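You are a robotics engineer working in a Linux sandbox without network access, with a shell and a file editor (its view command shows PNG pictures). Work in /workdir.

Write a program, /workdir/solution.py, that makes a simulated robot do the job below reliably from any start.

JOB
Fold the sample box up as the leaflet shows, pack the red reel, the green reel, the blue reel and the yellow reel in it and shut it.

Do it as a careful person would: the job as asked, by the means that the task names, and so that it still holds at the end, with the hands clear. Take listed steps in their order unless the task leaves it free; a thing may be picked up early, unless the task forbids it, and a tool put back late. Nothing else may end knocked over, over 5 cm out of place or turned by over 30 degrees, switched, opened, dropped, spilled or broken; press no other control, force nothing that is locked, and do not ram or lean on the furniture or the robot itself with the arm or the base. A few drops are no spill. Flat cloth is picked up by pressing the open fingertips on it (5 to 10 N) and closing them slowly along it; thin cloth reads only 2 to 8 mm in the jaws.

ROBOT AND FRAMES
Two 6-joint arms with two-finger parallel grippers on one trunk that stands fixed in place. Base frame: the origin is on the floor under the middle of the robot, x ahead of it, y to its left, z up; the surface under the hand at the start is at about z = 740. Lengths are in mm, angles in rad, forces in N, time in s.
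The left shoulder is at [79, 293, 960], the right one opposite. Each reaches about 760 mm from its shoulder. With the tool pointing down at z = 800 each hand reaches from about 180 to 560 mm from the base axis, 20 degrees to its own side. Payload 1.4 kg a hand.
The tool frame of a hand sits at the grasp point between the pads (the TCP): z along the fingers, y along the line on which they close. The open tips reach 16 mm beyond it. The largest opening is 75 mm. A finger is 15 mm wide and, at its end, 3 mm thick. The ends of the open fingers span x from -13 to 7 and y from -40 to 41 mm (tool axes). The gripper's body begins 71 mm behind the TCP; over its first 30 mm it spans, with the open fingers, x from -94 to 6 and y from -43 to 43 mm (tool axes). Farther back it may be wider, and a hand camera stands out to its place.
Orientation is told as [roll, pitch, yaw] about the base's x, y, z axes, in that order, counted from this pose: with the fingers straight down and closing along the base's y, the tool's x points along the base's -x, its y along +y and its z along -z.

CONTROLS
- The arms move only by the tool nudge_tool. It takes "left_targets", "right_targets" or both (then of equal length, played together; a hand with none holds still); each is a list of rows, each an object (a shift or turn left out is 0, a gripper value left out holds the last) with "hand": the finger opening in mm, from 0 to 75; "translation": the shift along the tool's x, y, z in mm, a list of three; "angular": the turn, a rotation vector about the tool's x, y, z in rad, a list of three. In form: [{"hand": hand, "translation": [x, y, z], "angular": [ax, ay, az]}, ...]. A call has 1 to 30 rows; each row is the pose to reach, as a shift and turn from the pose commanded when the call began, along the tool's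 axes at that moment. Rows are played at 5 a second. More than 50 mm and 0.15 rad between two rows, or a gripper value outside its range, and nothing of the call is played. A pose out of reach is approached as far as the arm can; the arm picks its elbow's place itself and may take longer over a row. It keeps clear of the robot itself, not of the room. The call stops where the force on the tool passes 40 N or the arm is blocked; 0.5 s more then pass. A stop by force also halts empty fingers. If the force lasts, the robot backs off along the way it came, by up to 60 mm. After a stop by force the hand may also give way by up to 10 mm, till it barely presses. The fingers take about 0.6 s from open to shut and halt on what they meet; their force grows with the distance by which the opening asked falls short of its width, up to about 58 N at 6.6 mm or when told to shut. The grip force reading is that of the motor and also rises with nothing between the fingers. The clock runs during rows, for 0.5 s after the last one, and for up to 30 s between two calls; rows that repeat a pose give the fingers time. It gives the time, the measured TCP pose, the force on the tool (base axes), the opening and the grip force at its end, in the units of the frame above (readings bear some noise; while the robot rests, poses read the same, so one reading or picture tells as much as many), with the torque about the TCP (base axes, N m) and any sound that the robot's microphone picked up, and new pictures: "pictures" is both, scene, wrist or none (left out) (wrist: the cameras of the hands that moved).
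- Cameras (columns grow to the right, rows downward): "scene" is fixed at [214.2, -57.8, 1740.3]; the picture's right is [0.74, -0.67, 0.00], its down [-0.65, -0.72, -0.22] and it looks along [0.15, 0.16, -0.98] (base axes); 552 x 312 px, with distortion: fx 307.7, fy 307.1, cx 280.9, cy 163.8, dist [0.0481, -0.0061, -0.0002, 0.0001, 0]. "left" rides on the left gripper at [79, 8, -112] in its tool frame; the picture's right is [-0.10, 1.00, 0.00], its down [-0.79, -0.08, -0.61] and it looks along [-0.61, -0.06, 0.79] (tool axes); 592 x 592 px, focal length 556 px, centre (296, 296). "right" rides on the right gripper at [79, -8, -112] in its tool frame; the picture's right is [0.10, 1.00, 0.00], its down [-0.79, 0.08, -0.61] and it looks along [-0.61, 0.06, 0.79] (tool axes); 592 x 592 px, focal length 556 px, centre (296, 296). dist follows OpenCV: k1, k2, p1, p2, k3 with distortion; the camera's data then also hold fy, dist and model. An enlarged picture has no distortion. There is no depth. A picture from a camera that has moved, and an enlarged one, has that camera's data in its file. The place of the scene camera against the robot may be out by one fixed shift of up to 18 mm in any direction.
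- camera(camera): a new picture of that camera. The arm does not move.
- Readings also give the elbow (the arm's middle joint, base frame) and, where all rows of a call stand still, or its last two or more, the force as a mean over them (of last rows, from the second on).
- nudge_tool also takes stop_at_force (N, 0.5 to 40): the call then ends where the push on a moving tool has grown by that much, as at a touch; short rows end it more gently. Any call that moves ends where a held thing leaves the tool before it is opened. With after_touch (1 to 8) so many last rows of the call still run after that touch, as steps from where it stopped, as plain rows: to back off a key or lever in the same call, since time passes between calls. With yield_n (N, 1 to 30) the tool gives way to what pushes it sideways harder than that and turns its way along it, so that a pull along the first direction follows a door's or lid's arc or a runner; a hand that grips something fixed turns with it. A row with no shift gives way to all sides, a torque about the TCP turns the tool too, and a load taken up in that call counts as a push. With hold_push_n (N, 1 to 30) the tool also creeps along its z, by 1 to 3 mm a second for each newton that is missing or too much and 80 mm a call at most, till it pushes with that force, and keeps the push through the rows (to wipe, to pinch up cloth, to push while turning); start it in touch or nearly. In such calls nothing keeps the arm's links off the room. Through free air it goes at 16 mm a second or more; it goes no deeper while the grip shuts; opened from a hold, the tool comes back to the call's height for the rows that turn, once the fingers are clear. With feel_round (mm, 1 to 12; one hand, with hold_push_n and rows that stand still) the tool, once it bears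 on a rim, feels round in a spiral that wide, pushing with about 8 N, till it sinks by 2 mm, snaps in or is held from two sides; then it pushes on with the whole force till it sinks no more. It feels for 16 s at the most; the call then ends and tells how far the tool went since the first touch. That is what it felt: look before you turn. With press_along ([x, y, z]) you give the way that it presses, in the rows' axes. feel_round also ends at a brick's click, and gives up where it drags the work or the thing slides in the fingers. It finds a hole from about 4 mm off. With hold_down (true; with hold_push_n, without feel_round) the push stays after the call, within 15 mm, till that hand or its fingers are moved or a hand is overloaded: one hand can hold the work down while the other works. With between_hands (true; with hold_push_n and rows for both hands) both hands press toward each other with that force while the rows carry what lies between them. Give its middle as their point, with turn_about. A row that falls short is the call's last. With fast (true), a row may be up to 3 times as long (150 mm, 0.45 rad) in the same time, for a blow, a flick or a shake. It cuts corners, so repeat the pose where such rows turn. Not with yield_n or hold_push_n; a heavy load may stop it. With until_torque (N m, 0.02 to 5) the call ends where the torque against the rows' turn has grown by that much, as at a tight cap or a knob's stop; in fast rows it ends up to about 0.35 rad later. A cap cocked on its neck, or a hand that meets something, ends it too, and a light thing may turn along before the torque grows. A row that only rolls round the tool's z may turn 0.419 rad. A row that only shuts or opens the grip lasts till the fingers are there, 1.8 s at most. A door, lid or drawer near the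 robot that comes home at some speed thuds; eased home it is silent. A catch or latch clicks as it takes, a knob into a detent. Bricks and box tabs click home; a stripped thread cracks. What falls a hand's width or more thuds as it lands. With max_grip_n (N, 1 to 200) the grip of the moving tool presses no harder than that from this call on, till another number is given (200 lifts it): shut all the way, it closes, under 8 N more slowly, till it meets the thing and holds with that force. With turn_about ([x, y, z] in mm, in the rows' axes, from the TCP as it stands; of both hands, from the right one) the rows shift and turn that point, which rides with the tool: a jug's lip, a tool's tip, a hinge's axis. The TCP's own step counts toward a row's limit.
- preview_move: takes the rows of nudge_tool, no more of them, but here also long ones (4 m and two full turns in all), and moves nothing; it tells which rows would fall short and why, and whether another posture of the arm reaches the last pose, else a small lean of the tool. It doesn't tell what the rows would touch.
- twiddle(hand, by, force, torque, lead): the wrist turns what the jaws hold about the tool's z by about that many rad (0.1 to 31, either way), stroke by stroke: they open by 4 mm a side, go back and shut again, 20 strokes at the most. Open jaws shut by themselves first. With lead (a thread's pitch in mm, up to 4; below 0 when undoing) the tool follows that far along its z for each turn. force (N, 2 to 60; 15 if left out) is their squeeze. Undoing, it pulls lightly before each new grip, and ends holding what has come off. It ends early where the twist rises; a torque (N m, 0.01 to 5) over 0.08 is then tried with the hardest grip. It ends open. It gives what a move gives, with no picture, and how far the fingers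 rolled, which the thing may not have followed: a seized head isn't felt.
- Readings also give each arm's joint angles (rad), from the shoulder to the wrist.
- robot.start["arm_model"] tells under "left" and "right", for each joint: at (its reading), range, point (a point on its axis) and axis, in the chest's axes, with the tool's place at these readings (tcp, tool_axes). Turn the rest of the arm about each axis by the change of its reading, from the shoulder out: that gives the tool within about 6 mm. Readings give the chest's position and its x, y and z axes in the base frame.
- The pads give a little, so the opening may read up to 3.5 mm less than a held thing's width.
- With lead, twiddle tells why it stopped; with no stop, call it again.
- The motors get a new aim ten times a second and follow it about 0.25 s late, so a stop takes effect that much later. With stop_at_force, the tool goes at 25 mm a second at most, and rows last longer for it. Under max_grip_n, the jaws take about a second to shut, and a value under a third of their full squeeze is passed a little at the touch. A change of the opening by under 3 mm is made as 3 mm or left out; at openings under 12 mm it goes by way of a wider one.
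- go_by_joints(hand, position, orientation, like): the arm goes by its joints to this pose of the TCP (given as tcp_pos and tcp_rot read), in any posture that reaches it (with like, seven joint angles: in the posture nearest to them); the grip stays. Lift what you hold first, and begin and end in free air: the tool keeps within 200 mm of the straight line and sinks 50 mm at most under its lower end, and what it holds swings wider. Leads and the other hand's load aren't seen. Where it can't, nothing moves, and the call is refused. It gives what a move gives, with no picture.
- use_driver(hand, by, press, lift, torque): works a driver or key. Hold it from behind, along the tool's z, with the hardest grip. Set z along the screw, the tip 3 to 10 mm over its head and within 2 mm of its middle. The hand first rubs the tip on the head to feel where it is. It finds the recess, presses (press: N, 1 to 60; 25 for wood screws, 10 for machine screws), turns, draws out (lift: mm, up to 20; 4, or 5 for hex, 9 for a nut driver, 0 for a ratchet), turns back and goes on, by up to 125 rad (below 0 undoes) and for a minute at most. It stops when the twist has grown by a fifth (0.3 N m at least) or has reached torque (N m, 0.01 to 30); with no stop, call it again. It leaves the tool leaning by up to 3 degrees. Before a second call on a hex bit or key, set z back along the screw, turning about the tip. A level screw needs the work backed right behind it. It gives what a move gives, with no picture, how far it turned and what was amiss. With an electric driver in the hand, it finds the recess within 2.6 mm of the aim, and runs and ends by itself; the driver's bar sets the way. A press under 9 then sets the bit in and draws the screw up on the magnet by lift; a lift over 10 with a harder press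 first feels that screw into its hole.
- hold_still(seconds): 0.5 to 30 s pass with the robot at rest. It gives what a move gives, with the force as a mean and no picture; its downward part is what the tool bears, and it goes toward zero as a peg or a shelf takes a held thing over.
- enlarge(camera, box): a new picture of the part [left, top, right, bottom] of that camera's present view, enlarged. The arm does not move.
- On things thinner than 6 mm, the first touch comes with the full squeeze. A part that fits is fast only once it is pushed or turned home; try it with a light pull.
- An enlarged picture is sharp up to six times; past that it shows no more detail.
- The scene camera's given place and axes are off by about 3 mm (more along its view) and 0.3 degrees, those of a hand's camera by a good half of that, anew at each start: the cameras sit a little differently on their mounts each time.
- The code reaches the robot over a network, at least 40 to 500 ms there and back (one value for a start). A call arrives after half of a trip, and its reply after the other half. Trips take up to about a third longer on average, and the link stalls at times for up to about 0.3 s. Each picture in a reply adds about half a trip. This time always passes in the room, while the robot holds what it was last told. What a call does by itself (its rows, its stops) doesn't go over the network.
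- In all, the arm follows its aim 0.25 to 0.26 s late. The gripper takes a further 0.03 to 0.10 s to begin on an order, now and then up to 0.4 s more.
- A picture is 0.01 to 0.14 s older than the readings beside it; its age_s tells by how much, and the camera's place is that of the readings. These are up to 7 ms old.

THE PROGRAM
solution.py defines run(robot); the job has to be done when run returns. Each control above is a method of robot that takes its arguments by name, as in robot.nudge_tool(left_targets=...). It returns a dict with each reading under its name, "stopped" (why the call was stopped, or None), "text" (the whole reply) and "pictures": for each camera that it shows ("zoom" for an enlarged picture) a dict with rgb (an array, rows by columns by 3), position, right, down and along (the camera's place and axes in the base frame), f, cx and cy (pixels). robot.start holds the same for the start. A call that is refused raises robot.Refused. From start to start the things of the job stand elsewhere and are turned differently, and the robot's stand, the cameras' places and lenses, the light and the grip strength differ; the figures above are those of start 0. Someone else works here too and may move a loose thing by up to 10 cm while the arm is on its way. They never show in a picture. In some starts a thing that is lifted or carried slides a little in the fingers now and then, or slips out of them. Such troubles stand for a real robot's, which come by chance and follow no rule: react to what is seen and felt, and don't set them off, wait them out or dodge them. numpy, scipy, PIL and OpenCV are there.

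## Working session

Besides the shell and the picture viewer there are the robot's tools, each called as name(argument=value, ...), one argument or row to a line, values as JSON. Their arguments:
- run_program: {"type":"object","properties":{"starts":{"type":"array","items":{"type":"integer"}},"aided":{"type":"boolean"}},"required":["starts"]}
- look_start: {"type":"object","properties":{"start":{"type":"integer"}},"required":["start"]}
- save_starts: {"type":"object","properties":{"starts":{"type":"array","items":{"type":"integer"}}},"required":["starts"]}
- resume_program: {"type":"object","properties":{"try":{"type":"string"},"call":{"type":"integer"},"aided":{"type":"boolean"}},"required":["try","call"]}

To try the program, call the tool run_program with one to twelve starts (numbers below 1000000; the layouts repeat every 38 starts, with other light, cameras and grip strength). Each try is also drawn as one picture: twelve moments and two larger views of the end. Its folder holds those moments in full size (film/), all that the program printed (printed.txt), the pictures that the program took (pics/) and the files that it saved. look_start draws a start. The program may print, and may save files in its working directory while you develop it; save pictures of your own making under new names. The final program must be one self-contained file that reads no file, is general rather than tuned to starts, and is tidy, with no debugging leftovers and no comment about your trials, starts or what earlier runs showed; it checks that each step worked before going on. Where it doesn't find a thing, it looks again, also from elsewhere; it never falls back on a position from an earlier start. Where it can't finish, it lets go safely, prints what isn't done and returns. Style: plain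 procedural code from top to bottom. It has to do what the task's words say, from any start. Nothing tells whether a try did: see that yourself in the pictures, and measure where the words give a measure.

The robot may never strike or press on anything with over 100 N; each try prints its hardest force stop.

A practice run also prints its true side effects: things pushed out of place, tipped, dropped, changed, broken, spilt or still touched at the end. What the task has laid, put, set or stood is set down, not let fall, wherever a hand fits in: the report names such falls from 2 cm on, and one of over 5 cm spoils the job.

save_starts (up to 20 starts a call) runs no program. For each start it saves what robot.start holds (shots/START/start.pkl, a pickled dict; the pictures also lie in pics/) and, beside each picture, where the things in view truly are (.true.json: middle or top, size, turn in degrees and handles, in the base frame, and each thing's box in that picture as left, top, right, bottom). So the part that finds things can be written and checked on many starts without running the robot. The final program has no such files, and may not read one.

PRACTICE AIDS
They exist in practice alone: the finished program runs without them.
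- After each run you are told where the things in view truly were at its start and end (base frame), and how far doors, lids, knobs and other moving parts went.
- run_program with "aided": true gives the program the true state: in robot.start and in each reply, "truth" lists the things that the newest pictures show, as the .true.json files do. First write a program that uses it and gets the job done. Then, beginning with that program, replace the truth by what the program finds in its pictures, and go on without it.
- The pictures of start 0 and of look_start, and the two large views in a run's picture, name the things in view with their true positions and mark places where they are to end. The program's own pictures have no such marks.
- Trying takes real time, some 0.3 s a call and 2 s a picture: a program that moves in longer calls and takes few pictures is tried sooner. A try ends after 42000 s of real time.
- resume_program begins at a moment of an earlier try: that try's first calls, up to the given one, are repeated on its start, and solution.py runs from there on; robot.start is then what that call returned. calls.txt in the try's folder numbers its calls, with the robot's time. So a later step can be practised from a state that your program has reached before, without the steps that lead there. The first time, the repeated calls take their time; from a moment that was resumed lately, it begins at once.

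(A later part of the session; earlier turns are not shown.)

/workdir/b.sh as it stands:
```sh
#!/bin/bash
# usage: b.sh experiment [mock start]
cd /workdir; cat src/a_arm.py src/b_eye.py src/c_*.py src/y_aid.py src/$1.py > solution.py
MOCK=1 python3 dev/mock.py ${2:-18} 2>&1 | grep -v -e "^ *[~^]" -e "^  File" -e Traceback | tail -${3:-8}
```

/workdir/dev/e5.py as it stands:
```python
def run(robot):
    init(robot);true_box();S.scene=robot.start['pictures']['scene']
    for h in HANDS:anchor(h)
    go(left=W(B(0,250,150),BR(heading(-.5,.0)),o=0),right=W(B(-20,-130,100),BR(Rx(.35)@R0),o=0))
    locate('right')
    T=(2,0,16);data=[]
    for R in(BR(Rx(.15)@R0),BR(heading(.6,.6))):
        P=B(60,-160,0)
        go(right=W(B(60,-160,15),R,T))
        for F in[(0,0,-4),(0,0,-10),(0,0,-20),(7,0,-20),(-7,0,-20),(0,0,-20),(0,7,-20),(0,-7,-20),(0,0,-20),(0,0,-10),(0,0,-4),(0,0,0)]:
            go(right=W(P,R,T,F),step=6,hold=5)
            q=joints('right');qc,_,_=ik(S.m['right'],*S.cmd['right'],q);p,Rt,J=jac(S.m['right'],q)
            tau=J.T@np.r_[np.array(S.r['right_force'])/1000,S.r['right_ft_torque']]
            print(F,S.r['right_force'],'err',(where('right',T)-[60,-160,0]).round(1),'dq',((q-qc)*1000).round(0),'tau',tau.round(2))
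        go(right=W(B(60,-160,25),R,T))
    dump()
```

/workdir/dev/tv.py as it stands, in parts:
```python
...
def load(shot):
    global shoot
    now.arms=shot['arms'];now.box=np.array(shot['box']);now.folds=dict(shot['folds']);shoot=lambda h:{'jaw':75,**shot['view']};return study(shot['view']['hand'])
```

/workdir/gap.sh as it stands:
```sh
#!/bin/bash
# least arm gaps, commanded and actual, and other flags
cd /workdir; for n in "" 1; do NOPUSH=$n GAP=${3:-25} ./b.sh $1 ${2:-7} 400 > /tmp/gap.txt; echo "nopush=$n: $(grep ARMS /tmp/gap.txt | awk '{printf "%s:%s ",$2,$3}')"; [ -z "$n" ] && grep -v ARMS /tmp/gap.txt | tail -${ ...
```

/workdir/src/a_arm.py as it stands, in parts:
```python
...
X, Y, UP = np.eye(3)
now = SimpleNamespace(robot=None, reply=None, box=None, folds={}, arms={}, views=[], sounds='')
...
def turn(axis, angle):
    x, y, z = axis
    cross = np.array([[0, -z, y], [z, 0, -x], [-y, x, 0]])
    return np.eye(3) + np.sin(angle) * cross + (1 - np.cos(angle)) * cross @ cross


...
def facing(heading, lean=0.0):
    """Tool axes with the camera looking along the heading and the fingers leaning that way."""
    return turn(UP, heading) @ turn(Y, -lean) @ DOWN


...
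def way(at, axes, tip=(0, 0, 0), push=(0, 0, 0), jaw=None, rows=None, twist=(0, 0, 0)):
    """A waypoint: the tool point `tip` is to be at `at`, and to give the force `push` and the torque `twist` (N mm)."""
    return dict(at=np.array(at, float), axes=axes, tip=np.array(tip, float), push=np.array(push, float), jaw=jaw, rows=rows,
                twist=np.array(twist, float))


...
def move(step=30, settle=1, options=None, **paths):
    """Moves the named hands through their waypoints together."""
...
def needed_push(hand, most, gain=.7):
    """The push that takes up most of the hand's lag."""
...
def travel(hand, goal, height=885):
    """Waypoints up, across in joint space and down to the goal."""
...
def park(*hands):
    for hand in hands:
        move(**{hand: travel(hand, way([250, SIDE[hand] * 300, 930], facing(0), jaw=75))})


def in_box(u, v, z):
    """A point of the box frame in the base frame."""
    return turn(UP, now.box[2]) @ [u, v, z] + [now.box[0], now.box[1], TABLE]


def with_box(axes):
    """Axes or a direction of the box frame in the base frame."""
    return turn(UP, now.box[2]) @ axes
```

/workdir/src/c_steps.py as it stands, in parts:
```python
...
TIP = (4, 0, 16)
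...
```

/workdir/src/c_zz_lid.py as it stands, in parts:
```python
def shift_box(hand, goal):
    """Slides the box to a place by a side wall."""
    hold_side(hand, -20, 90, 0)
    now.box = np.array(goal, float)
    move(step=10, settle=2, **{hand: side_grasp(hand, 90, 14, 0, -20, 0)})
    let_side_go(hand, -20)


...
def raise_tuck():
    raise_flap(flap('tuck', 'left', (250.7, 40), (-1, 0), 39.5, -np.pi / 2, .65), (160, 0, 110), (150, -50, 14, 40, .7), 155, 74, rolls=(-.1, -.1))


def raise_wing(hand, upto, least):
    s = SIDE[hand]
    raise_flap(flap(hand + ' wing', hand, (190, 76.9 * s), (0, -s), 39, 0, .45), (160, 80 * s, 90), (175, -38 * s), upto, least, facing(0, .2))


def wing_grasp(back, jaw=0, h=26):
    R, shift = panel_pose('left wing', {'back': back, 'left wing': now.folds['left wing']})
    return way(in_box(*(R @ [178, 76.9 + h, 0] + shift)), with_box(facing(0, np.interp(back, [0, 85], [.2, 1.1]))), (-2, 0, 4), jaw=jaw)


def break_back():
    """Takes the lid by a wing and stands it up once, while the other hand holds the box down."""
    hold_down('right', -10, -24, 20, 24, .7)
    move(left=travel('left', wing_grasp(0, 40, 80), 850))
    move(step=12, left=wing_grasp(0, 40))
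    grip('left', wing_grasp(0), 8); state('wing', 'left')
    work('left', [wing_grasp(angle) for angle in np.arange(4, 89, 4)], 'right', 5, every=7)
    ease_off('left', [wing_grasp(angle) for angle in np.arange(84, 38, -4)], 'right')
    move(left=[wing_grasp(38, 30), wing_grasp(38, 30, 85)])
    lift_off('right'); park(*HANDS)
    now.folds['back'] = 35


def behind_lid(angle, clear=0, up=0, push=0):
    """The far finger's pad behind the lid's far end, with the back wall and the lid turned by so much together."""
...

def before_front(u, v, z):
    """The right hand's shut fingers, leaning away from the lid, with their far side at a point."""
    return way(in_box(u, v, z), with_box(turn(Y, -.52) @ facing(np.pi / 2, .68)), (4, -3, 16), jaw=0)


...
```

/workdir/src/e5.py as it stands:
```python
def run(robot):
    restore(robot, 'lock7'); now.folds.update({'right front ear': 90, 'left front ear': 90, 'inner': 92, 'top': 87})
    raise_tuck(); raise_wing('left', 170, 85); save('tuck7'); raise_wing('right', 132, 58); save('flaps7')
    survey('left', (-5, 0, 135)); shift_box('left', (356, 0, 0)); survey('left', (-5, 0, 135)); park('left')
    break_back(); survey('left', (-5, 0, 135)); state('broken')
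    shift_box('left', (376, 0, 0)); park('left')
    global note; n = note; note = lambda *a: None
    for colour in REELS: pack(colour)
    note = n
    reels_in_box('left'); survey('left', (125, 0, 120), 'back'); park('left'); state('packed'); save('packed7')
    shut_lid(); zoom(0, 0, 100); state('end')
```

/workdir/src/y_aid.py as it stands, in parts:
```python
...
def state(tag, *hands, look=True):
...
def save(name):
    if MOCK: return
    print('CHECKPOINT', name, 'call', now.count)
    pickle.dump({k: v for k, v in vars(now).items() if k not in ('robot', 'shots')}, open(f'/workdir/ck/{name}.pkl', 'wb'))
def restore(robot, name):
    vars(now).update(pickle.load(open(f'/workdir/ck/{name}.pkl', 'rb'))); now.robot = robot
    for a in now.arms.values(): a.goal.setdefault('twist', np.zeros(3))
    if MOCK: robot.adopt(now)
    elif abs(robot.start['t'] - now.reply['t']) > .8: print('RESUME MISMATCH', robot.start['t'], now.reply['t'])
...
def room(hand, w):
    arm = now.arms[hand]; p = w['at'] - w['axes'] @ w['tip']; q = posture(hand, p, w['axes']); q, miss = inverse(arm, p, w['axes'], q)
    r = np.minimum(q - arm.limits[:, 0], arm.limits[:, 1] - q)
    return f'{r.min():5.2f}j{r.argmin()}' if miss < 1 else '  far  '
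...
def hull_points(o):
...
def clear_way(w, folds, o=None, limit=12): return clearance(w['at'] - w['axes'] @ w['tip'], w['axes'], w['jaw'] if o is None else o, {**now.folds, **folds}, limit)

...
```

resume_program(
  try="077_start7",
  call=273,
  aided=true,
)

```text
start 7: the program crashed; ended at 1202 s after 345 calls; force stops 0; side effects: sample box lid is still touched; picture: runs/096_start7/film.png
truly, at the start (base frame, mm): sample box middle [306.0, -21.0, 741.0], turned -90.0 degrees; reel middle [336.0, 304.0, 754.0], turned 93.0 degrees; sample box inside top [307.0, -21.0, 743.0], turned -90.0 degrees; reel middle [246.0, 299.0, 754.0], turned 93.0 degrees; reel middle [303.0, -382.0, 754.0], turned -19.0 degrees; reel middle [332.0, -297.0, 754.0], turned -19.0 degrees; sample box left side middle [305.0, 85.0, 741.0], turned to -0.0 degrees (shut 90.0, open 0.0); sample box right back ear middle [401.0, -126.0, 741.0], turned to 0.0 degrees (shut 90.0, open 0.0); sample box right side middle [306.0, -126.0, 741.0], turned to -0.0 degrees (shut 90.0, open 0.0); sample box left back ear middle [400.0, 85.0, 741.0], turned to 0.0 degrees (shut 90.0, open 0.0); sample box left front ear middle [207.0, 84.0, 741.0], turned to -0.0 degrees (shut 90.0, open 0.0); sample box back wall middle [401.0, -20.0, 741.0], turned to -0.0 degrees (shut 90.0, open 0.0); sample box right lid wing middle [495.0, -115.0, 741.0], turned to 0.0 degrees (shut 90.0, open 0.0); sample box right front ear middle [209.0, -127.0, 741.0], turned to -0.0 degrees (shut 90.0, open 0.0); sample box front wall middle [210.0, -21.0, 741.0], turned to -0.0 degrees (shut 90.0, open 0.0); second sample tray middle [318.0, -340.0, 746.0], turned -19.0 degrees
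truly, at the end (base frame, mm): sample box middle [248.0, 29.0, 741.0], turned -81.0 degrees; reel middle [276.0, 68.0, 753.0], turned 100.0 degrees; sample box inside top [250.0, 29.0, 743.0], turned -81.0 degrees; reel middle [221.0, 59.0, 753.0], turned -167.0 degrees; reel middle [289.0, 1.0, 753.0], turned 51.0 degrees; reel middle [236.0, -7.0, 753.0], turned -8.0 degrees; sample box lid flap middle [302.0, 38.0, 918.0], turned to 85.1 degrees (shut 90.0, open 0.0); sample box lid middle [329.0, 43.0, 853.0], turned to 26.8 degrees (shut 90.0, open 0.0); sample box left lid wing middle [298.0, 116.0, 854.0], turned to 89.9 degrees (shut 90.0, open 0.0); sample box right lid wing middle [326.0, -43.0, 854.0], turned to 67.1 degrees (shut 90.0, open 0.0); sample box left back ear middle [306.0, 94.0, 766.0], turned to 92.2 degrees (shut 90.0, open 0.0); sample box back wall middle [327.0, 42.0, 764.0], turned to 69.3 degrees (shut 90.0, open 0.0); sample box left side middle [235.0, 110.0, 766.0], turned to 89.4 degrees (shut 90.0, open 0.0); sample box right back ear middle [325.0, -14.0, 766.0], turned to 90.0 degrees (shut 90.0, open 0.0); sample box wall top middle [181.0, 18.0, 790.0], turned to 87.2 degrees (shut 90.0, open 0.0); sample box right side middle [262.0, -52.0, 766.0], turned to 89.0 degrees (shut 90.0, open 0.0)
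truly, parts that move: sample box left side turns from 90 (shut) to 0 (open) degrees: -0 at the start, -0 to 133.8 on the way, 89.4 at the end; sample box right back ear turns from 90 (shut) to 0 (open) degrees: 0 at the start, 0 to 172 on the way, 90 at the end; sample box right side turns from 90 (shut) to 0 (open) degrees: -0 at the start, -0 to 134.1 on the way, 89 at the end; sample box left back ear turns from 90 (shut) to 0 (open) degrees: 0 at the start, -0.2 to 172 on the way, 92.2 at the end; sample box left front ear turns from 90 (shut) to 0 (open) degrees: -0 at the start, -0.5 to 172 on the way, 89.6 at the end; sample box back wall turns from 90 (shut) to 0 (open) degrees: -0 at the start, -1 to 90.6 on the way, 69.3 at the end; sample box right lid wing turns from 90 (shut) to 0 (open) degrees: 0 at the start, 0 to 119.4 on the way, 67.1 at the end; sample box right front ear turns from 90 (shut) to 0 (open) degrees: -0 at the start, -1.2 to 118.4 on the way, 89.6 at the end
  
lid 124 #574 l e[0,-1,1] F[4,-1,2] o61.9 g0 r e[-3,-1,-3] F[-1,-2,1] o0.0 g38 | 372,4,741 y0 t0 back=90 lid=32 
lid 128 #576 l e[-1,-1,0] F[6,-1,1] o61.9 g0 r e[-3,-1,-3] F[-2,-2,1] o0.0 g38 | 372,4,741 y0 t0 lid=36 
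CHECKPOINT over7 call 576
wing #579 l e[-1,-1,0] F[5,-1,1] o61.9 g0 r e[0,-3,-3] F[3,-2,0] o0.0 g38 | 370,6,741 y1 t0 rw=74 
lid 140 #585 l e[6,-3,6] F[-2,2,1] o61.9 g1 r e[0,-3,-2] F[1,-2,3] o0.0 g38 | 366,9,741 y1 t0 lid=41 
lid 150 #590 l e[20,-9,18] F[5,1,7] o61.9 g1 r e[-2,-4,-4] F[1,-1,3] o0.0 g38 | 366,9,741 y1 t0 rw=72 
free #592 l e[19,-9,18] F[5,0,7] o61.9 g2 r e[0,0,0] F[-2,-3,2] o0.0 g38 | 366,9,741 y1 t0  
lid 158 #596 l e[29,-14,24] F[2,2,10] o62.3 g2 r e[-1,0,0] F[-1,-4,1] o0.0 g38 | 366,9,741 y1 t0  
CHECKPOINT guide7 call 596
tuck #598 l e[29,-14,25] F[3,3,10] o62.3 g1 r e[0,-1,-1] F[-2,-1,1] o0.0 g38 | 366,9,741 y1 t0  
lid 170 #604 l e[44,-18,38] F[0,3,11] o62.3 g2 r e[0,-2,-2] F[-2,0,2] o0.0 g38 | 366,9,741 y1 t0 tuck=95 
lid 180 #612 l e[58,-25,50] F[2,4,12] o62.3 g3 r e[-1,-1,0] F[-3,1,-2] o74.9 g0 | 366,9,741 y1 t0 tuck=105 
CHECKPOINT down7 call 612
pressed #614 l e[57,-25,46] F[2,4,19] o62.7 g4 | 366,9,741 y1 t0  
off #617 l e[35,-19,30] F[2,0,1] o62.3 g3 | 327,14,741 y0 t0 lbe=92 lid=38 rw=67 
   TEXT 618 ['stopped in row 3 (left hand): the held thing left the tool; the commanded pose is now the measured one']
Traceback (most recent call last):
  File "solution.py", line 1292, in run
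    shut_lid(); zoom(0, 0, 100); state('end')
    ~~~~~~~~^^
  File "solution.py", line 1154, in shut_lid
    park('left')
    ~~~~^^^^^^^^
  File "solution.py", line 286, in park
    move(**{hand: travel(hand, way([250, SIDE[hand] * 300, 930], facing(0), jaw=75))})
    ~~~~^^^^^^^^^^^^^^^^^^^^^^^^^^^^^^^^^^^^^^^^^^^^^^^^^^^^^^^^^^^^^^^^^^^^^^^^^^^^^^
  File "solution.py", line 212, in move
    play({hand: path[first:first + 30] for hand, path in fine.items()}, options or {})
    ~~~~^^^^^^^^^^^^^^^^^^^^^^^^^^^^^^^^^^^^^^^^^^^^^^^^^^^^^^^^^^^^^^^^^^^^^^^^^^^^^^
  File "solution.py", line 229, in play
    raise Trouble(f"a move was cut short: {reply['stopped'] or 'out of reach'}")
<run_path>.Trouble: a move was cut short: stopped in row 3 (left hand): the held thing left the tool; the commanded pose is now the measured one
```

```bash
cd /workdir; cat runs/096_start7/printed.txt | cut -c1-200 | head -70
```

```text
  . fit 138 141 [271.79  -1.93   0.4 ]
rolled #281 l e[14,4,-2] F[5,-3,14] o43.3 g6 | 261,0,742 y1 t0 tuck=40 
  . fit 123 138 [254.87  -3.84   1.6 ]
now #285 | 249,-2,742 y2 t0 tuck=22 
w [266.  40.  26.] [-2.6 -0.6  3.3] #298 l e[0,1,0] F[8,-1,-4] o33.4 g1 | 249,-2,742 y2 t0 tuck=68 
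w [225.  40.  15.] [-1.1 -0.7 -2.6] #315 l e[-3,-5,3] F[4,-1,3] o33.4 g0 | 249,-2,742 y2 t0 tuck=148 
  . fit 78 79 [255.25  -3.75   1.71]
  . tuck 84 21.7
now #321 | 249,-2,742 y2 t0 tuck=84 
  . fit 77 92 [255.79  -3.72   1.76]
rolled #330 l e[-6,5,-1] F[-1,2,28] o54.7 g10 | 249,0,742 y2 t0 lw=49 
  . fit 89 93 [256.61  -2.54   2.  ]
now #334 | 250,0,742 y2 t0 lw=22 
w [190.  92.  26.] [-0.8 -3.2  2.6] #347 l e[-1,3,1] F[4,2,-5] o31.2 g2 | 250,0,742 y2 t0 lw=66 
w [190.  50.   8.] [ 0.9 -0.9 -3.5] #367 l e[4,-3,2] F[-4,2,5] o30.8 g0 | 250,0,742 y2 t0 lw=159 
  . fit 40 42 [255.74  -2.36   2.14]
  . left wing 95 18.6
now #373 | 250,0,742 y2 t0 lw=92 
CHECKPOINT tuck7 call 374
  . fit 88 95 [255.58  -2.32   1.85]
rolled #382 r e[-6,-3,-1] F[-2,-2,28] o54.7 g9 | 250,-2,742 y2 t0 rw=49 
  . fit 81 93 [256.33  -3.24   1.91]
now #386 | 250,-1,742 y2 t0 rw=22 
w [190. -92.  26.] [-0.4  3.5  2.2] #399 r e[-1,-4,-1] F[0,-5,-2] o33.8 g2 | 250,-1,742 y2 t0 rw=59 
w [190. -59.  23.] [ 1.4  3.4 -3.4] #412 r e[3,1,3] F[0,-1,3] o33.4 g0 | 250,-1,742 y2 t0 rw=119 
  . fit 43 43 [256.65  -3.33   2.  ]
  . right wing 67 17.7
now #418 | 250,-1,742 y2 t0 rw=67 
CHECKPOINT flaps7 call 419
  . fit 147 147 [256.09  -3.87   2.29]
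  . fit 162 163 [357.62   3.18  -0.01]
wing #436 l e[-1,1,-5] F[-1,0,0] o2.7 g9 | 352,6,741 y0 t0 inner=92 lw=90 
w [176.  75.  35.] [-0.1 -0.   0.9] #438 l e[-1,2,-8] F[9,-3,-3] o2.7 g9 | 352,6,741 y0 t0 back=4 
w [148.  75.  80.] [-0.4 -0.6  5. ] #446 l e[-3,2,-3] F[9,-4,-6] o2.7 g10 | 352,6,741 y0 t0  
w [102.  75. 107.] [-0.6 -0.7  4.9] #454 l e[-2,3,-4] F[5,-2,-6] o2.7 g9 | 352,6,741 y0 t0 back=61 lid=-2 
w [ 49.  75. 109.] [-2.2 -0.7  4.5] #462 l e[1,2,-2] F[6,-2,-7] o2.7 g9 | 352,6,741 y0 t0 back=88 lid=-4 
  . fit 162 162 [357.06   3.86  -0.16]
broken #470 | 352,7,741 y0 t0 back=36 lid=-0 
  . fit 131 131 [376.67   0.55   0.55]
  . reels {'yellow': [363.3, -32.9], 'blue': [416.7, -33.6], 'green': [356.2, 34.5], 'red': [410.7, 34.6]}
  . in box {'yellow': [-13.7, -33.3], 'blue': [39.7, -34.5], 'green': [-20.1, 34.1], 'red': [34.4, 33.8]}
  . fit 81 81 [379.72  -1.28   0.65]
  . back 40 15.2
packed #539 | 371,3,741 y0 t0 rbe=89 
CHECKPOINT packed7 call 539
behind #545 l e[7,2,0] F[1,1,-2] o61.9 g1 r e[-3,-2,-3] F[-2,-2,2] o0.0 g38 | 372,4,741 y0 t0  
lid 124 #574 l e[0,-1,1] F[4,-1,2] o61.9 g0 r e[-3,-1,-3] F[-1,-2,1] o0.0 g38 | 372,4,741 y0 t0 back=90 lid=32 
lid 128 #576 l e[-1,-1,0] F[6,-1,1] o61.9 g0 r e[-3,-1,-3] F[-2,-2,1] o0.0 g38 | 372,4,741 y0 t0 lid=36 
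CHECKPOINT over7 call 576
wing #579 l e[-1,-1,0] F[5,-1,1] o61.9 g0 r e[0,-3,-3] F[3,-2,0] o0.0 g38 | 370,6,741 y1 t0 rw=74 
lid 140 #585 l e[6,-3,6] F[-2,2,1] o61.9 g1 r e[0,-3,-2] F[1,-2,3] o0.0 g38 | 366,9,741 y1 t0 lid=41 
lid 150 #590 l e[20,-9,18] F[5,1,7] o61.9 g1 r e[-2,-4,-4] F[1,-1,3] o0.0 g38 | 366,9,741 y1 t0 rw=72 
free #592 l e[19,-9,18] F[5,0,7] o61.9 g2 r e[0,0,0] F[-2,-3,2] o0.0 g38 | 366,9,741 y1 t0  
lid 158 #596 l e[29,-14,24] F[2,2,10] o62.3 g2 r e[-1,0,0] F[-1,-4,1] o0.0 g38 | 366,9,741 y1 t0  
CHECKPOINT guide7 call 596
tuck #598 l e[29,-14,25] F[3,3,10] o62.3 g1 r e[0,-1,-1] F[-2,-1,1] o0.0 g38 | 366,9,741 y1 t0  
lid 170 #604 l e[44,-18,38] F[0,3,11] o62.3 g2 r e[0,-2,-2] F[-2,0,2] o0.0 g38 | 366,9,741 y1 t0 tuck=95 
lid 180 #612 l e[58,-25,50] F[2,4,12] o62.3 g3 r e[-1,-1,0] F[-3,1,-2] o74.9 g0 | 366,9,741 y1 t0 tuck=105 
CHECKPOINT down7 call 612
pressed #614 l e[57,-25,46] F[2,4,19] o62.7 g4 | 366,9,741 y1 t0  
off #617 l e[35,-19,30] F[2,0,1] o62.3 g3 | 327,14,741 y0 t0 lbe=92 lid=38 rw=67 
   TEXT 618 ['stopped in row 3 (left hand): the held thing left the tool; the commanded pose is now the measured one']
Traceback (most recent call last):
  File "solution.py", line 1292, in run
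    shut_lid(); zoom(0, 0, 100); state('end')
    ~~~~~~~~^^
```

View /workdir/runs/096_start7/film.png

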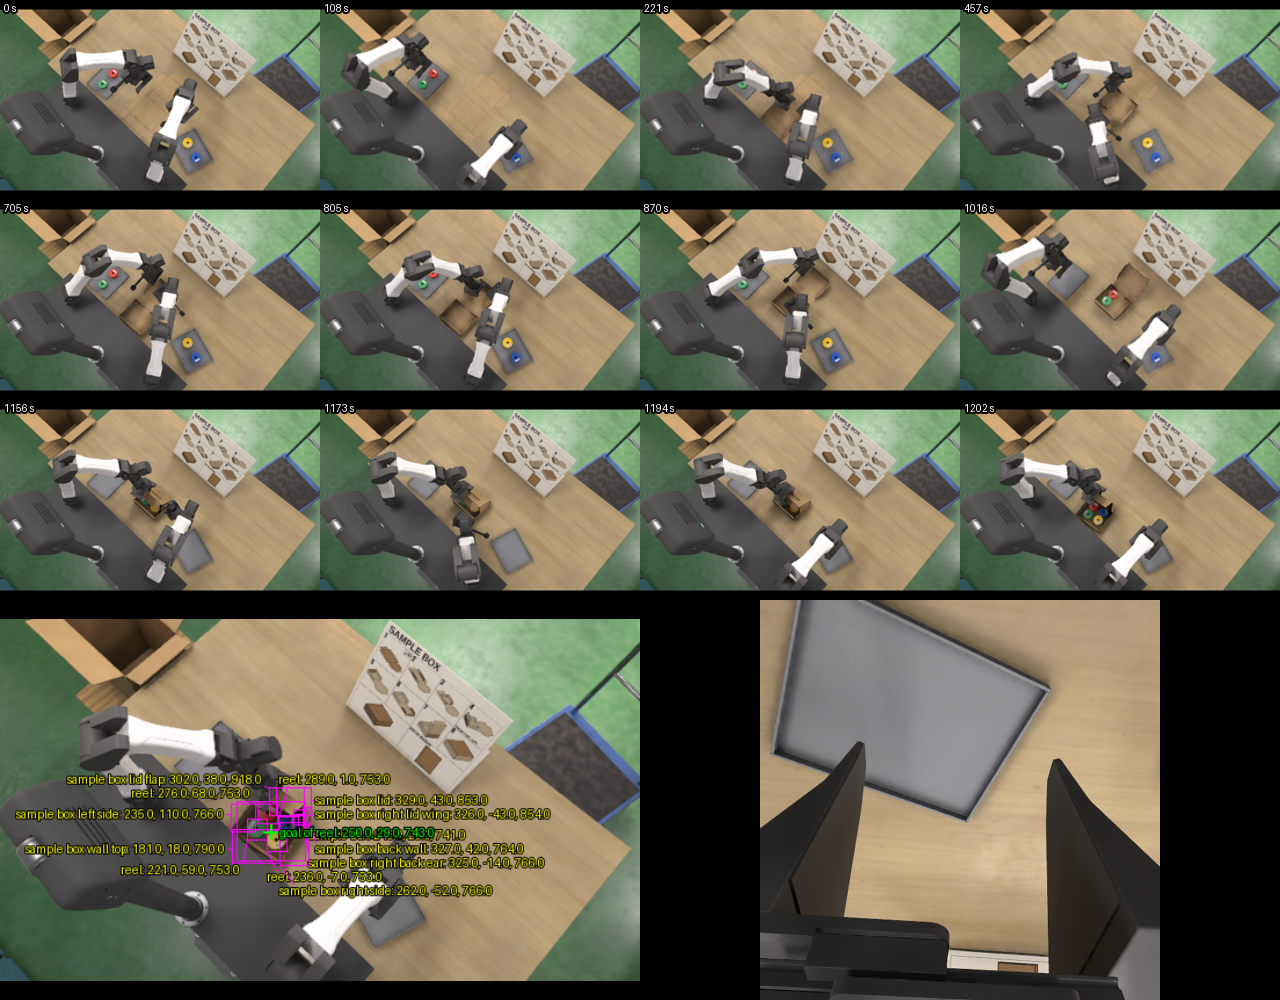

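```bash
cd /workdir; cat > src/e6.py <<'E'
def run(robot):
    restore(robot, 'packed7'); now.folds.update({'left wing': 90, 'right wing': 90, 'tuck': 68}); print(now.box, now.folds)
    f = lambda d, *k: {n: v for n, v in d.items() if n not in ('front', 'top', 'inner', 'right front ear') + k}
    for v, lean, roll in (45, .68, .52), (45, .68, .7), (50, .55, .7), (50, .85, .6), (55, .85, .52), (50, .4, .75):
        w = way(in_box(-61, -v, 49), with_box(turn(Y, -roll) @ facing(np.pi / 2, lean)), (6, -8, 16), jaw=16)
        H = hull_points(16) @ w['axes'].T + w['at'] - w['axes'] @ w['tip']
        print(v, lean, roll, room('right', w), 'platform', H[(H[:, 2] > 775) & (H[:, 2] < 856), 0].min().round())
        print('   ', [(a, f(clear_way(w, {'back': 90, 'lid': a}, 16, 8))) for a in (30, 38, 45, 52, 58, 64)])
E
./b.sh e6 7 20
```

```text
[379.72  -1.28   0.01] {'left side': 90, 'left back ear': 95.3, 'back': 40.0, 'left front ear': 90, 'left wing': 90, 'front': 90, 'lid': -0.0, 'top': 87, 'right side': 90, 'right back ear': 95.0, 'inner': 92, 'right front ear': 90, 'right wing': 90, 'tuck': 68}
45 0.68 0.52  0.36j2 platform 198.0
    [(30, {}), (38, {}), (45, {}), (52, {'tuck': '5@[-16,-29,-42]'}), (58, {'tuck': '-1@[-12,-25,-28]'}), (64, {'tuck': '-1@[-27,-17,-4]'})]
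45 0.68 0.7  0.26j2 platform 179.0
    [(30, {}), (38, {}), (45, {}), (52, {}), (58, {'tuck': '5@[-3,-26,-30]'}), (64, {'tuck': '-1@[-8,-21,-16]'})]
50 0.55 0.7  0.32j2 platform 178.0
    [(30, {}), (38, {}), (45, {}), (52, {}), (58, {'tuck': '5@[-3,-26,-30]'}), (64, {'tuck': '-1@[-14,-20,-12]'})]
50 0.85 0.6  0.22j2 platform 188.0
    [(30, {}), (38, {}), (45, {}), (52, {}), (58, {'tuck': '2@[-19,-24,-24]'}), (64, {'tuck': '-1@[-15,-20,-14]'})]
55 0.85 0.52  0.25j2 platform 200.0
    [(30, {}), (38, {}), (45, {}), (52, {}), (58, {'tuck': '0@[-26,-22,-20]'}), (64, {'tuck': '-1@[-23,-18,-6]'})]
50 0.4 0.75  0.41j2 platform 175.0
    [(30, {}), (38, {}), (45, {}), (52, {}), (58, {'tuck': '7@[-3,-26,-30]'}), (64, {'tuck': '-1@[-7,-20,-14]'})]
mock ok 0 calls
```

```bash
cd /workdir; python3 - <<'E'
s=open('src/c_zz_lid.py').read()
i=s.index('def before_front')
s=s[:i]+'''def astride_front(jaw, back=0, push=0):
    """The right hand's fingers astride the front wall, leaning so that the far one makes a slide for the tuck."""
    return way(in_box(-66.5, -45, 42), with_box(turn(Y, -.55) @ facing(np.pi / 2, .68)), (6, 0, 16 + back), -UP * push, jaw)


def push_lid(angles):
    """Takes the lid through the angles with the left hand."""
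    for angle in angles:
        move(left=dict(behind_lid(angle), push=needed_push('left', 4)))
    state('lid %d' % angle, 'left', 'right')


def shut_lid():
    start = now.folds['back']
    move(step=12, options=dict(max_grip_n=4), right=travel('right', astride_front(34, 45), 850) + [astride_front(34)])
    move(right=[dict(astride_front(17), rows=4), dict(astride_front(17, push=6), rows=3)]); state('fork', 'right')
    move(step=15, left=travel('left', behind_lid(start, 14, 50), 915) + [behind_lid(start, 14), behind_lid(start)]); state('behind', 'left', 'right')
    push_lid(np.arange(start + 3, 90, 3)); push_lid(np.arange(90, 127, 3)); save('over7')
    for a in 129, 141, 150, 159:
        push_lid(np.arange(a, a + 11, 3)[:4 if a in (129, 159) else 3])
    move(step=5, right=[astride_front(17), astride_front(17, 30)]); state('out', 'left', 'right')
    move(right=astride_front(17, 70)); park('right')
    push_lid(np.arange(170, 181, 2)); save('down7')
    move(left=dict(behind_lid(180, push=12), rows=5)); state('pressed', 'left')
    move(left=dict(behind_lid(180, -3), rows=6))
    move(step=3, left=behind_lid(180, -6, 20)); state('off', 'left')
    park('left')
'''
s=s.replace("155, 74, rolls=(-.1, -.1))","135, 58, rolls=(-.1, -.1))")
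open('src/c_zz_lid.py','w').write(s)
s=open('src/e5.py').read()
s=s.replace("raise_wing('right', 132, 58)","raise_wing('right', 170, 85)").replace("    shift_box('left', (376, 0, 0)); park('left')\n","    park('left')\n").replace("356, 0, 0","360, 0, 0")
open('src/e5.py','w').write(s)
E
./b.sh e5 7 20
```

```text
   ARMS 52 9 [[449.0, 91.0, 825.0], [439.0, -36.0, 813.0]] ([(3, -84, 65, -62), (3, -84, 65, -62)], [498.0, 23.0, 913.0])
   ARMS 99 10 [[444.0, 38.0, 842.0], [451.0, -86.0, 825.0]] ([(3, -76, 39, -45), (3, -84, 65, -62)], [480.0, -4.0, 917.0])
   MOCK 239 right {'platform'} 1 [260.0, -75.0, 823.0]
mock ok 303 calls
```

```bash
cd /workdir; sed -i "s/travel('right', astride_front(34, 45), 850)/travel('right', raised(astride_front(34), 35), 850)/; s/astride_front(17), astride_front(17, 30)\]/astride_front(17), astride_front(17, 25)]/; s/move(right=astride_front(17, 70)); park/move(right=astride_front(17, 60)); park/" src/c_zz_lid.py; sed -i "s/360, 0, 0/366, 0, 0/" src/e5.py; ./b.sh e5 7 20; ./gap.sh e5 7; ./b.sh e5 7 1
```

```text
   ARMS 52 9 [[449.0, 91.0, 825.0], [439.0, -36.0, 813.0]] ([(3, -84, 65, -62), (3, -84, 65, -62)], [498.0, 23.0, 913.0])
   ARMS 99 10 [[444.0, 38.0, 842.0], [451.0, -86.0, 825.0]] ([(3, -76, 39, -45), (3, -84, 65, -62)], [480.0, -4.0, 917.0])
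   room left 421 -1 [544.  77. 821.] [0.44 1.3  0.38 1.32 1.68 0.42]
    m=Mock(int(sys.argv[1]));g['run'](m);print('mock ok',m.n,'calls')
    break_back(); survey('left', (-5, 0, 135)); state('broken')
    move(left=travel('left', wing_grasp(0, 40, 80), 850))
    raise Trouble(f'the {hand} hand cannot reach {min(plan, key=lambda row: row.room).goal["at"].round()}')
<run_path>.Trouble: the left hand cannot reach [544.  77. 821.]
nopush=: 52:9 53:14 83:25 99:10 100:11 130:21 
   room left 421 -1 [544.  77. 821.] [0.44 1.3  0.38 1.32 1.68 0.42]
    m=Mock(int(sys.argv[1]));g['run'](m);print('mock ok',m.n,'calls')
    break_back(); survey('left', (-5, 0, 135)); state('broken')
    move(left=travel('left', wing_grasp(0, 40, 80), 850))
    raise Trouble(f'the {hand} hand cannot reach {min(plan, key=lambda row: row.room).goal["at"].round()}')
<run_path>.Trouble: the left hand cannot reach [544.  77. 821.]
nopush=1: 52:9 53:14 60:24 61:21 62:20 63:17 64:19 65:18 66:18 67:18 68:18 69:18 70:18 71:18 72:19 73:18 74:17 75:10 76:8 77:8 78:8 79:10 80:10 81:10 82:10 83:25 99:10 100:11 101:20 106:23 107:20 108:18 109:16 110:13 111:17 112:17 113:17 114:17 115:18 116:18 117:18 118:19 119:18 120:18 121:18 122:11 123:9 124:7 125:6 126:6 127:7 128:7 129:7 130:21 
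<run_path>.Trouble: the left hand cannot reach [544.  77. 821.]
```

```bash
cd /workdir; sed -i "s/R @ \[178, 76.9 + h, 0\]/R @ [168, 76.9 + h, 0]/; s/wing_grasp(0, 40, 80), 850/wing_grasp(0, 40, 66), 815/" src/c_zz_lid.py; sed -i "s/366, 0, 0/362, 0, 0/" src/e5.py; ./gap.sh e5 7 16; ./b.sh e5 7 1
```

```text
nopush=: 52:9 53:14 99:10 100:11 
   MOCK 240 right {'platform'} 0 [256.0, -74.0, 764.0]
mock ok 303 calls
nopush=1: 52:9 53:14 75:10 76:8 77:8 78:8 79:10 80:10 81:10 82:10 99:10 100:11 109:16 110:13 122:11 123:9 124:7 125:6 126:6 127:7 128:7 129:7 167:10 168:5 169:5 170:9 172:13 173:5 
mock ok 303 calls
```

```bash
cd /workdir; sed -i "s/hold_down('right', -10, -24, 20, 24, .7)/hold_down('right', -18, -27, 20, 24, .7)/; s/astride_front(34)/astride_front(30)/g; s/turn(Y, -.55) @ facing(np.pi \/ 2, .68)), (6, 0/turn(Y, -.52) @ facing(np.pi \/ 2, .68)), (6, 0/" src/c_zz_lid.py; ./gap.sh e5 7 12; cat > src/e6.py <<'E'
def run(robot):
    restore(robot, 'packed7'); now.folds.update({'left wing': 90, 'right wing': 90, 'tuck': 68, 'back': 0})
    print(clear_way(way(in_box(-18, -27, 2), with_box(facing(1.4, .7)), TIP), {}, 24))
E
./b.sh e6 7 3; ./b.sh e5 7 1
```

```text
nopush=: 52:9 99:10 100:11 
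   MOCK 240 right {'platform'} 1 [256.0, -74.0, 765.0]
mock ok 303 calls
nopush=1: 52:9 75:10 76:8 77:8 78:8 79:10 80:10 81:10 82:10 99:10 100:11 122:11 123:9 124:7 125:6 126:6 127:7 128:7 129:7 168:12 169:8 170:8 173:7 
{'base': '-1@[7,12,14]', 'front': '9@[7,37,-54]', 'top': '3@[7,36,-52]', 'inner': '3@[7,36,-50]', 'right side': '4@[7,-36,-50]', 'right front ear': '7@[7,35,-48]', 'table': '0'}
mock ok 0 calls
mock ok 303 calls
```

```bash
cd /workdir; sed -i "s/hold_down('right', -18, -27, 20, 24, .7)/hold_down('right', -10, -24, 20, 24, .7)/; s/R @ \[168, 76.9 + h, 0\]/R @ [175, 76.9 + h, 0]/; s/astride_front(17, push=6)/astride_front(17, push=4.5)/" src/c_zz_lid.py; ./gap.sh e5 7 10;  ./b.sh e5 7 1
```

```text
nopush=: 52:9 99:10 
mock ok 303 calls
nopush=1: 52:9 76:8 77:8 78:8 79:10 99:10 123:9 124:7 125:6 126:6 127:7 128:7 129:7 168:8 169:5 170:8 173:5 
mock ok 303 calls
```

resume_program(
  try="077_start7",
  call=273,
  aided=true,
)

```text
start 7: the program crashed; ended at 713 s after 56 calls; force stops 0; side effects: none; picture: runs/097_start7/film.png
truly, at the start (base frame, mm): sample box middle [306.0, -21.0, 741.0], turned -90.0 degrees; reel middle [336.0, 304.0, 754.0], turned 93.0 degrees; sample box inside top [307.0, -21.0, 743.0], turned -90.0 degrees; reel middle [246.0, 299.0, 754.0], turned 93.0 degrees; reel middle [303.0, -382.0, 754.0], turned -19.0 degrees; reel middle [332.0, -297.0, 754.0], turned -19.0 degrees; sample box left side middle [305.0, 85.0, 741.0], turned to -0.0 degrees (shut 90.0, open 0.0); sample box right back ear middle [401.0, -126.0, 741.0], turned to 0.0 degrees (shut 90.0, open 0.0); sample box right side middle [306.0, -126.0, 741.0], turned to -0.0 degrees (shut 90.0, open 0.0); sample box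 left back ear middle [400.0, 85.0, 741.0], turned to 0.0 degrees (shut 90.0, open 0.0); sample box left front ear middle [207.0, 84.0, 741.0], turned to -0.0 degrees (shut 90.0, open 0.0); sample box back wall middle [401.0, -20.0, 741.0], turned to -0.0 degrees (shut 90.0, open 0.0); sample box right lid wing middle [495.0, -115.0, 741.0], turned to 0.0 degrees (shut 90.0, open 0.0); sample box right front ear middle [209.0, -127.0, 741.0], turned to -0.0 degrees (shut 90.0, open 0.0); sample box front wall middle [210.0, -21.0, 741.0], turned to -0.0 degrees (shut 90.0, open 0.0); second sample tray middle [318.0, -340.0, 746.0], turned -19.0 degrees
truly, at the end (base frame, mm): sample box middle [231.0, -6.0, 742.0], turned -86.0 degrees; sample box inside top [233.0, -6.0, 743.0], turned -86.0 degrees; reel middle [246.0, 299.0, 754.0], turned 93.0 degrees; reel middle [303.0, -382.0, 754.0], turned -19.0 degrees; reel middle [332.0, -297.0, 754.0], turned -19.0 degrees; sample box back wall middle [327.0, 0.0, 742.0], turned to -0.0 degrees (shut 90.0, open 0.0); sample box right back ear middle [301.0, -57.0, 766.0], turned to 93.9 degrees (shut 90.0, open 0.0); sample box lid middle [417.0, 5.0, 742.0], turned to 0.0 degrees (shut 90.0, open 0.0); sample box lid flap middle [483.0, 9.0, 761.0], turned to 91.4 degrees (shut 90.0, open 0.0); sample box left lid wing middle [414.0, 100.0, 742.0], turned to 0.1 degrees (shut 90.0, open 0.0); sample box right lid wing middle [426.0, -90.0, 742.0], turned to 0.1 degrees (shut 90.0, open 0.0); sample box left side middle [226.0, 75.0, 766.0], turned to 89.1 degrees (shut 90.0, open 0.0); sample box right side middle [236.0, -88.0, 766.0], turned to 89.7 degrees (shut 90.0, open 0.0); sample box wall top middle [163.0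, -11.0, 790.0], turned to 87.2 degrees (shut 90.0, open 0.0); second sample tray middle [318.0, -340.0, 746.0], turned -19.0 degrees; first sample tray middle [291.0, 301.0, 746.0], turned 93.0 degrees
truly, parts that move: sample box left side turns from 90 (shut) to 0 (open) degrees: -0 at the start, -0 to 89.2 on the way, 89.1 at the end; sample box right back ear turns from 90 (shut) to 0 (open) degrees: 0 at the start, 0 to 94.6 on the way, 93.9 at the end; sample box right side turns from 90 (shut) to 0 (open) degrees: -0 at the start, -0 to 89.8 on the way, 89.7 at the end; sample box left back ear turns from 90 (shut) to 0 (open) degrees: 0 at the start, 0 to 94.8 on the way, 94.1 at the end; sample box left front ear turns from 90 (shut) to 0 (open) degrees: -0 at the start, -0 to -0 on the way, -0 at the end; sample box back wall turns from 90 (shut) to 0 (open) degrees: -0 at the start, -0.1 to -0 on the way, -0 at the end; sample box right lid wing turns from 90 (shut) to 0 (open) degrees: 0 at the start, 0 to 0.1 on the way, 0.1 at the end; sample box right front ear turns from 90 (shut) to 0 (open) degrees: -0 at the start, -0 to -0 on the way, -0 at the end
  . fit 139 141 [271.79  -1.92   0.39]
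rolled #281 l e[15,5,-4] F[2,-2,19] o36.9 g7 | 257,0,742 y2 t0 tuck=35 
  . fit 69 138 [261.18  -5.86   2.11]
  . fit 85 147 [249.23  -6.54   2.21]
now #287 | 243,-4,742 y2 t0 tuck=22 
rolled #293 l e[8,2,-2] F[8,-3,15] o37.2 g2 | 236,-6,742 y3 t0 tuck=66 
  . fit 36 137 [243.43  -8.33   3.62]
  . fit 86 149 [228.13  -8.28   3.43]
now #299 | 222,-7,742 y4 t0 tuck=34 
rolled #305 l e[-14,4,-12] F[2,-3,21] o14.1 g13 | 225,-6,742 y4 t0 tuck=147 
  . fit 79 143 [224.02  -9.67   3.53]
now #309 | 219,-8,742 y4 t0 tuck=78 
rolled #315 l e[-19,2,-11] F[0,-2,23] o13.7 g13 | 225,-7,742 y4 t0 tuck=158 
  . fit 83 148 [230.68  -9.22   3.26]
now #319 | 225,-7,742 y4 t0 tuck=90 
rolled #325 l e[-18,3,-12] F[1,-2,24] o14.4 g9 | 231,-6,742 y4 t0 tuck=155 
  . fit 81 146 [236.57  -8.68   3.23]
now #329 | 231,-6,742 y4 t0 tuck=91 
Traceback (most recent call last):
  File "solution.py", line 1271, in run
    raise_tuck(); raise_wing('left', 170, 85); save('tuck7'); raise_wing('right', 170, 85); save('flaps7')
    ~~~~~~~~~~^^
  File "solution.py", line 1079, in raise_tuck
    raise_flap(flap('tuck', 'left', (250.7, 40), (-1, 0), 39.5, -np.pi / 2, .65), (160, 0, 110), (150, -50, 14, 40, .7), 135, 58, rolls=(-.1, -.1))
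    ~~~~~~~~~~^^^^^^^^^^^^^^^^^^^^^^^^^^^^^^^^^^^^^^^^^^^^^^^^^^^^^^^^^^^^^^^^^^^^^^^^^^^^^^^^^^^^^^^^^^^^^^^^^^^^^^^^^^^^^^^^^^^^^^^^^^^^^^^^^^^^^
  File "solution.py", line 779, in raise_flap
    raise Trouble(f'the {f.name} does not stay up')
<run_path>.Trouble: the tuck does not stay up
```

```bash
cd /workdir; python3 - <<'E'
import pickle,numpy as np,cv2,glob,json
ims=[]
for n in range(20):
    s=pickle.load(open(f'shots/{n}/start.pkl','rb'));p=s['pictures']['scene'];im=np.array(p['rgb'])
    if n<3:print({k:(v if k!='rgb' else im.shape) for k,v in p.items()})
    ims.append(cv2.resize(im,(300,170),interpolation=cv2.INTER_AREA))
cv2.imwrite('/tmp/m.png',np.vstack([np.hstack(ims[i:i+4]) for i in range(0,20,4)])[...,::-1])
f=sorted(glob.glob('runs/09[0-5]*/pics/*zoom*.png'))[:2]
for a in f:print(a,cv2.imread(a).shape,open(a[:-4]+'.json').read()[:400])
E
grep -h "now #" runs/065_start7/printed.txt | cut -c1-150
```

```text
{'position': array([ 214.2,  -57.8, 1740.3]), 'right': array([ 0.7419, -0.6705,  0.    ]), 'down': array([-0.654 , -0.7237, -0.2202]), 'along': array([ 0.1476,  0.1634, -0.9755]), 'f': 307.7, 'cx': 280.9, 'cy': 163.8, 'fy': 307.1, 'dist': array([ 0.0481, -0.0061, -0.0002,  0.0001,  0.    ]), 'model': 'radial', 'age_s': 0.044, 'rgb': (312, 552, 3)}
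{'position': array([  65. , -302.1, 2049.4]), 'right': array([ 0.6532, -0.7572,  0.    ]), 'down': array([-0.6993, -0.6032, -0.3836]), 'along': array([ 0.2904,  0.2506, -0.9235]), 'f': 433.0, 'cx': 280.9, 'cy': 163.8, 'fy': 432.2, 'dist': array([ 0.0481, -0.0061, -0.0002,  0.0001,  0.    ]), 'model': 'radial', 'age_s': 0.098, 'rgb': (312, 552, 3)}
{'position': array([ 267.2, -198.4, 1743.5]), 'right': array([ 0.874 , -0.4859,  0.    ]), 'down': array([-0.4736, -0.8519, -0.2235]), 'along': array([ 0.1086,  0.1954, -0.9747]), 'f': 362.9, 'cx': 280.9, 'cy': 163.8, 'fy': 362.2, 'dist': array([ 0.0481, -0.0061, -0.0002,  0.0001,  0.    ]), 'model': 'radial', 'age_s': 0.036, 'rgb': (312, 552, 3)}
runs/090_start7/pics/699_zoom.png (315, 552, 3) {"position": [97.1, -323.1, 2143.6], "right": [0.6874, -0.7263, 0.0], "down": [-0.6959, -0.6586, -0.2863], "along": [0.208, 0.1968, -0.9581], "f": 1529.2, "cx": 324.8, "cy": 165.3, "age_s": 0.084}
runs/091_start7/pics/702_zoom.png (315, 552, 3) {"position": [97.1, -323.1, 2143.6], "right": [0.6874, -0.7263, 0.0], "down": [-0.6959, -0.6586, -0.2863], "along": [0.208, 0.1968, -0.9581], "f": 1529.2, "cx": 324.8, "cy": 165.3, "age_s": 0.074}
now #46 | 306,-21,742 y0 t0 ls=21 
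now #76 | 306,-21,742 y0 t0 ls=76 
now #87 | 306,-21,742 y0 t0 rs=21 
now #117 | 306,-21,742 y0 t0 rs=76 
now #127 | 306,-21,741 y0 t0 lfe=31 
now #133 | 306,-21,741 y0 t0 lfe=95 ls=76 
now #139 | 306,-21,741 y0 t0 lbe=28 
now #145 | 306,-21,741 y0 t0 lbe=95 ls=76 
now #156 | 307,-21,741 y0 t0  
now #161 | 307,-21,741 y0 t0 rs=76 
now #167 | 307,-21,741 y0 t0 rbe=29 rfe=59 
now #173 | 307,-21,741 y0 t0 rbe=95 
now #186 | 381,-22,742 y0 t0 front=31 ls=77 rfe=59 
```

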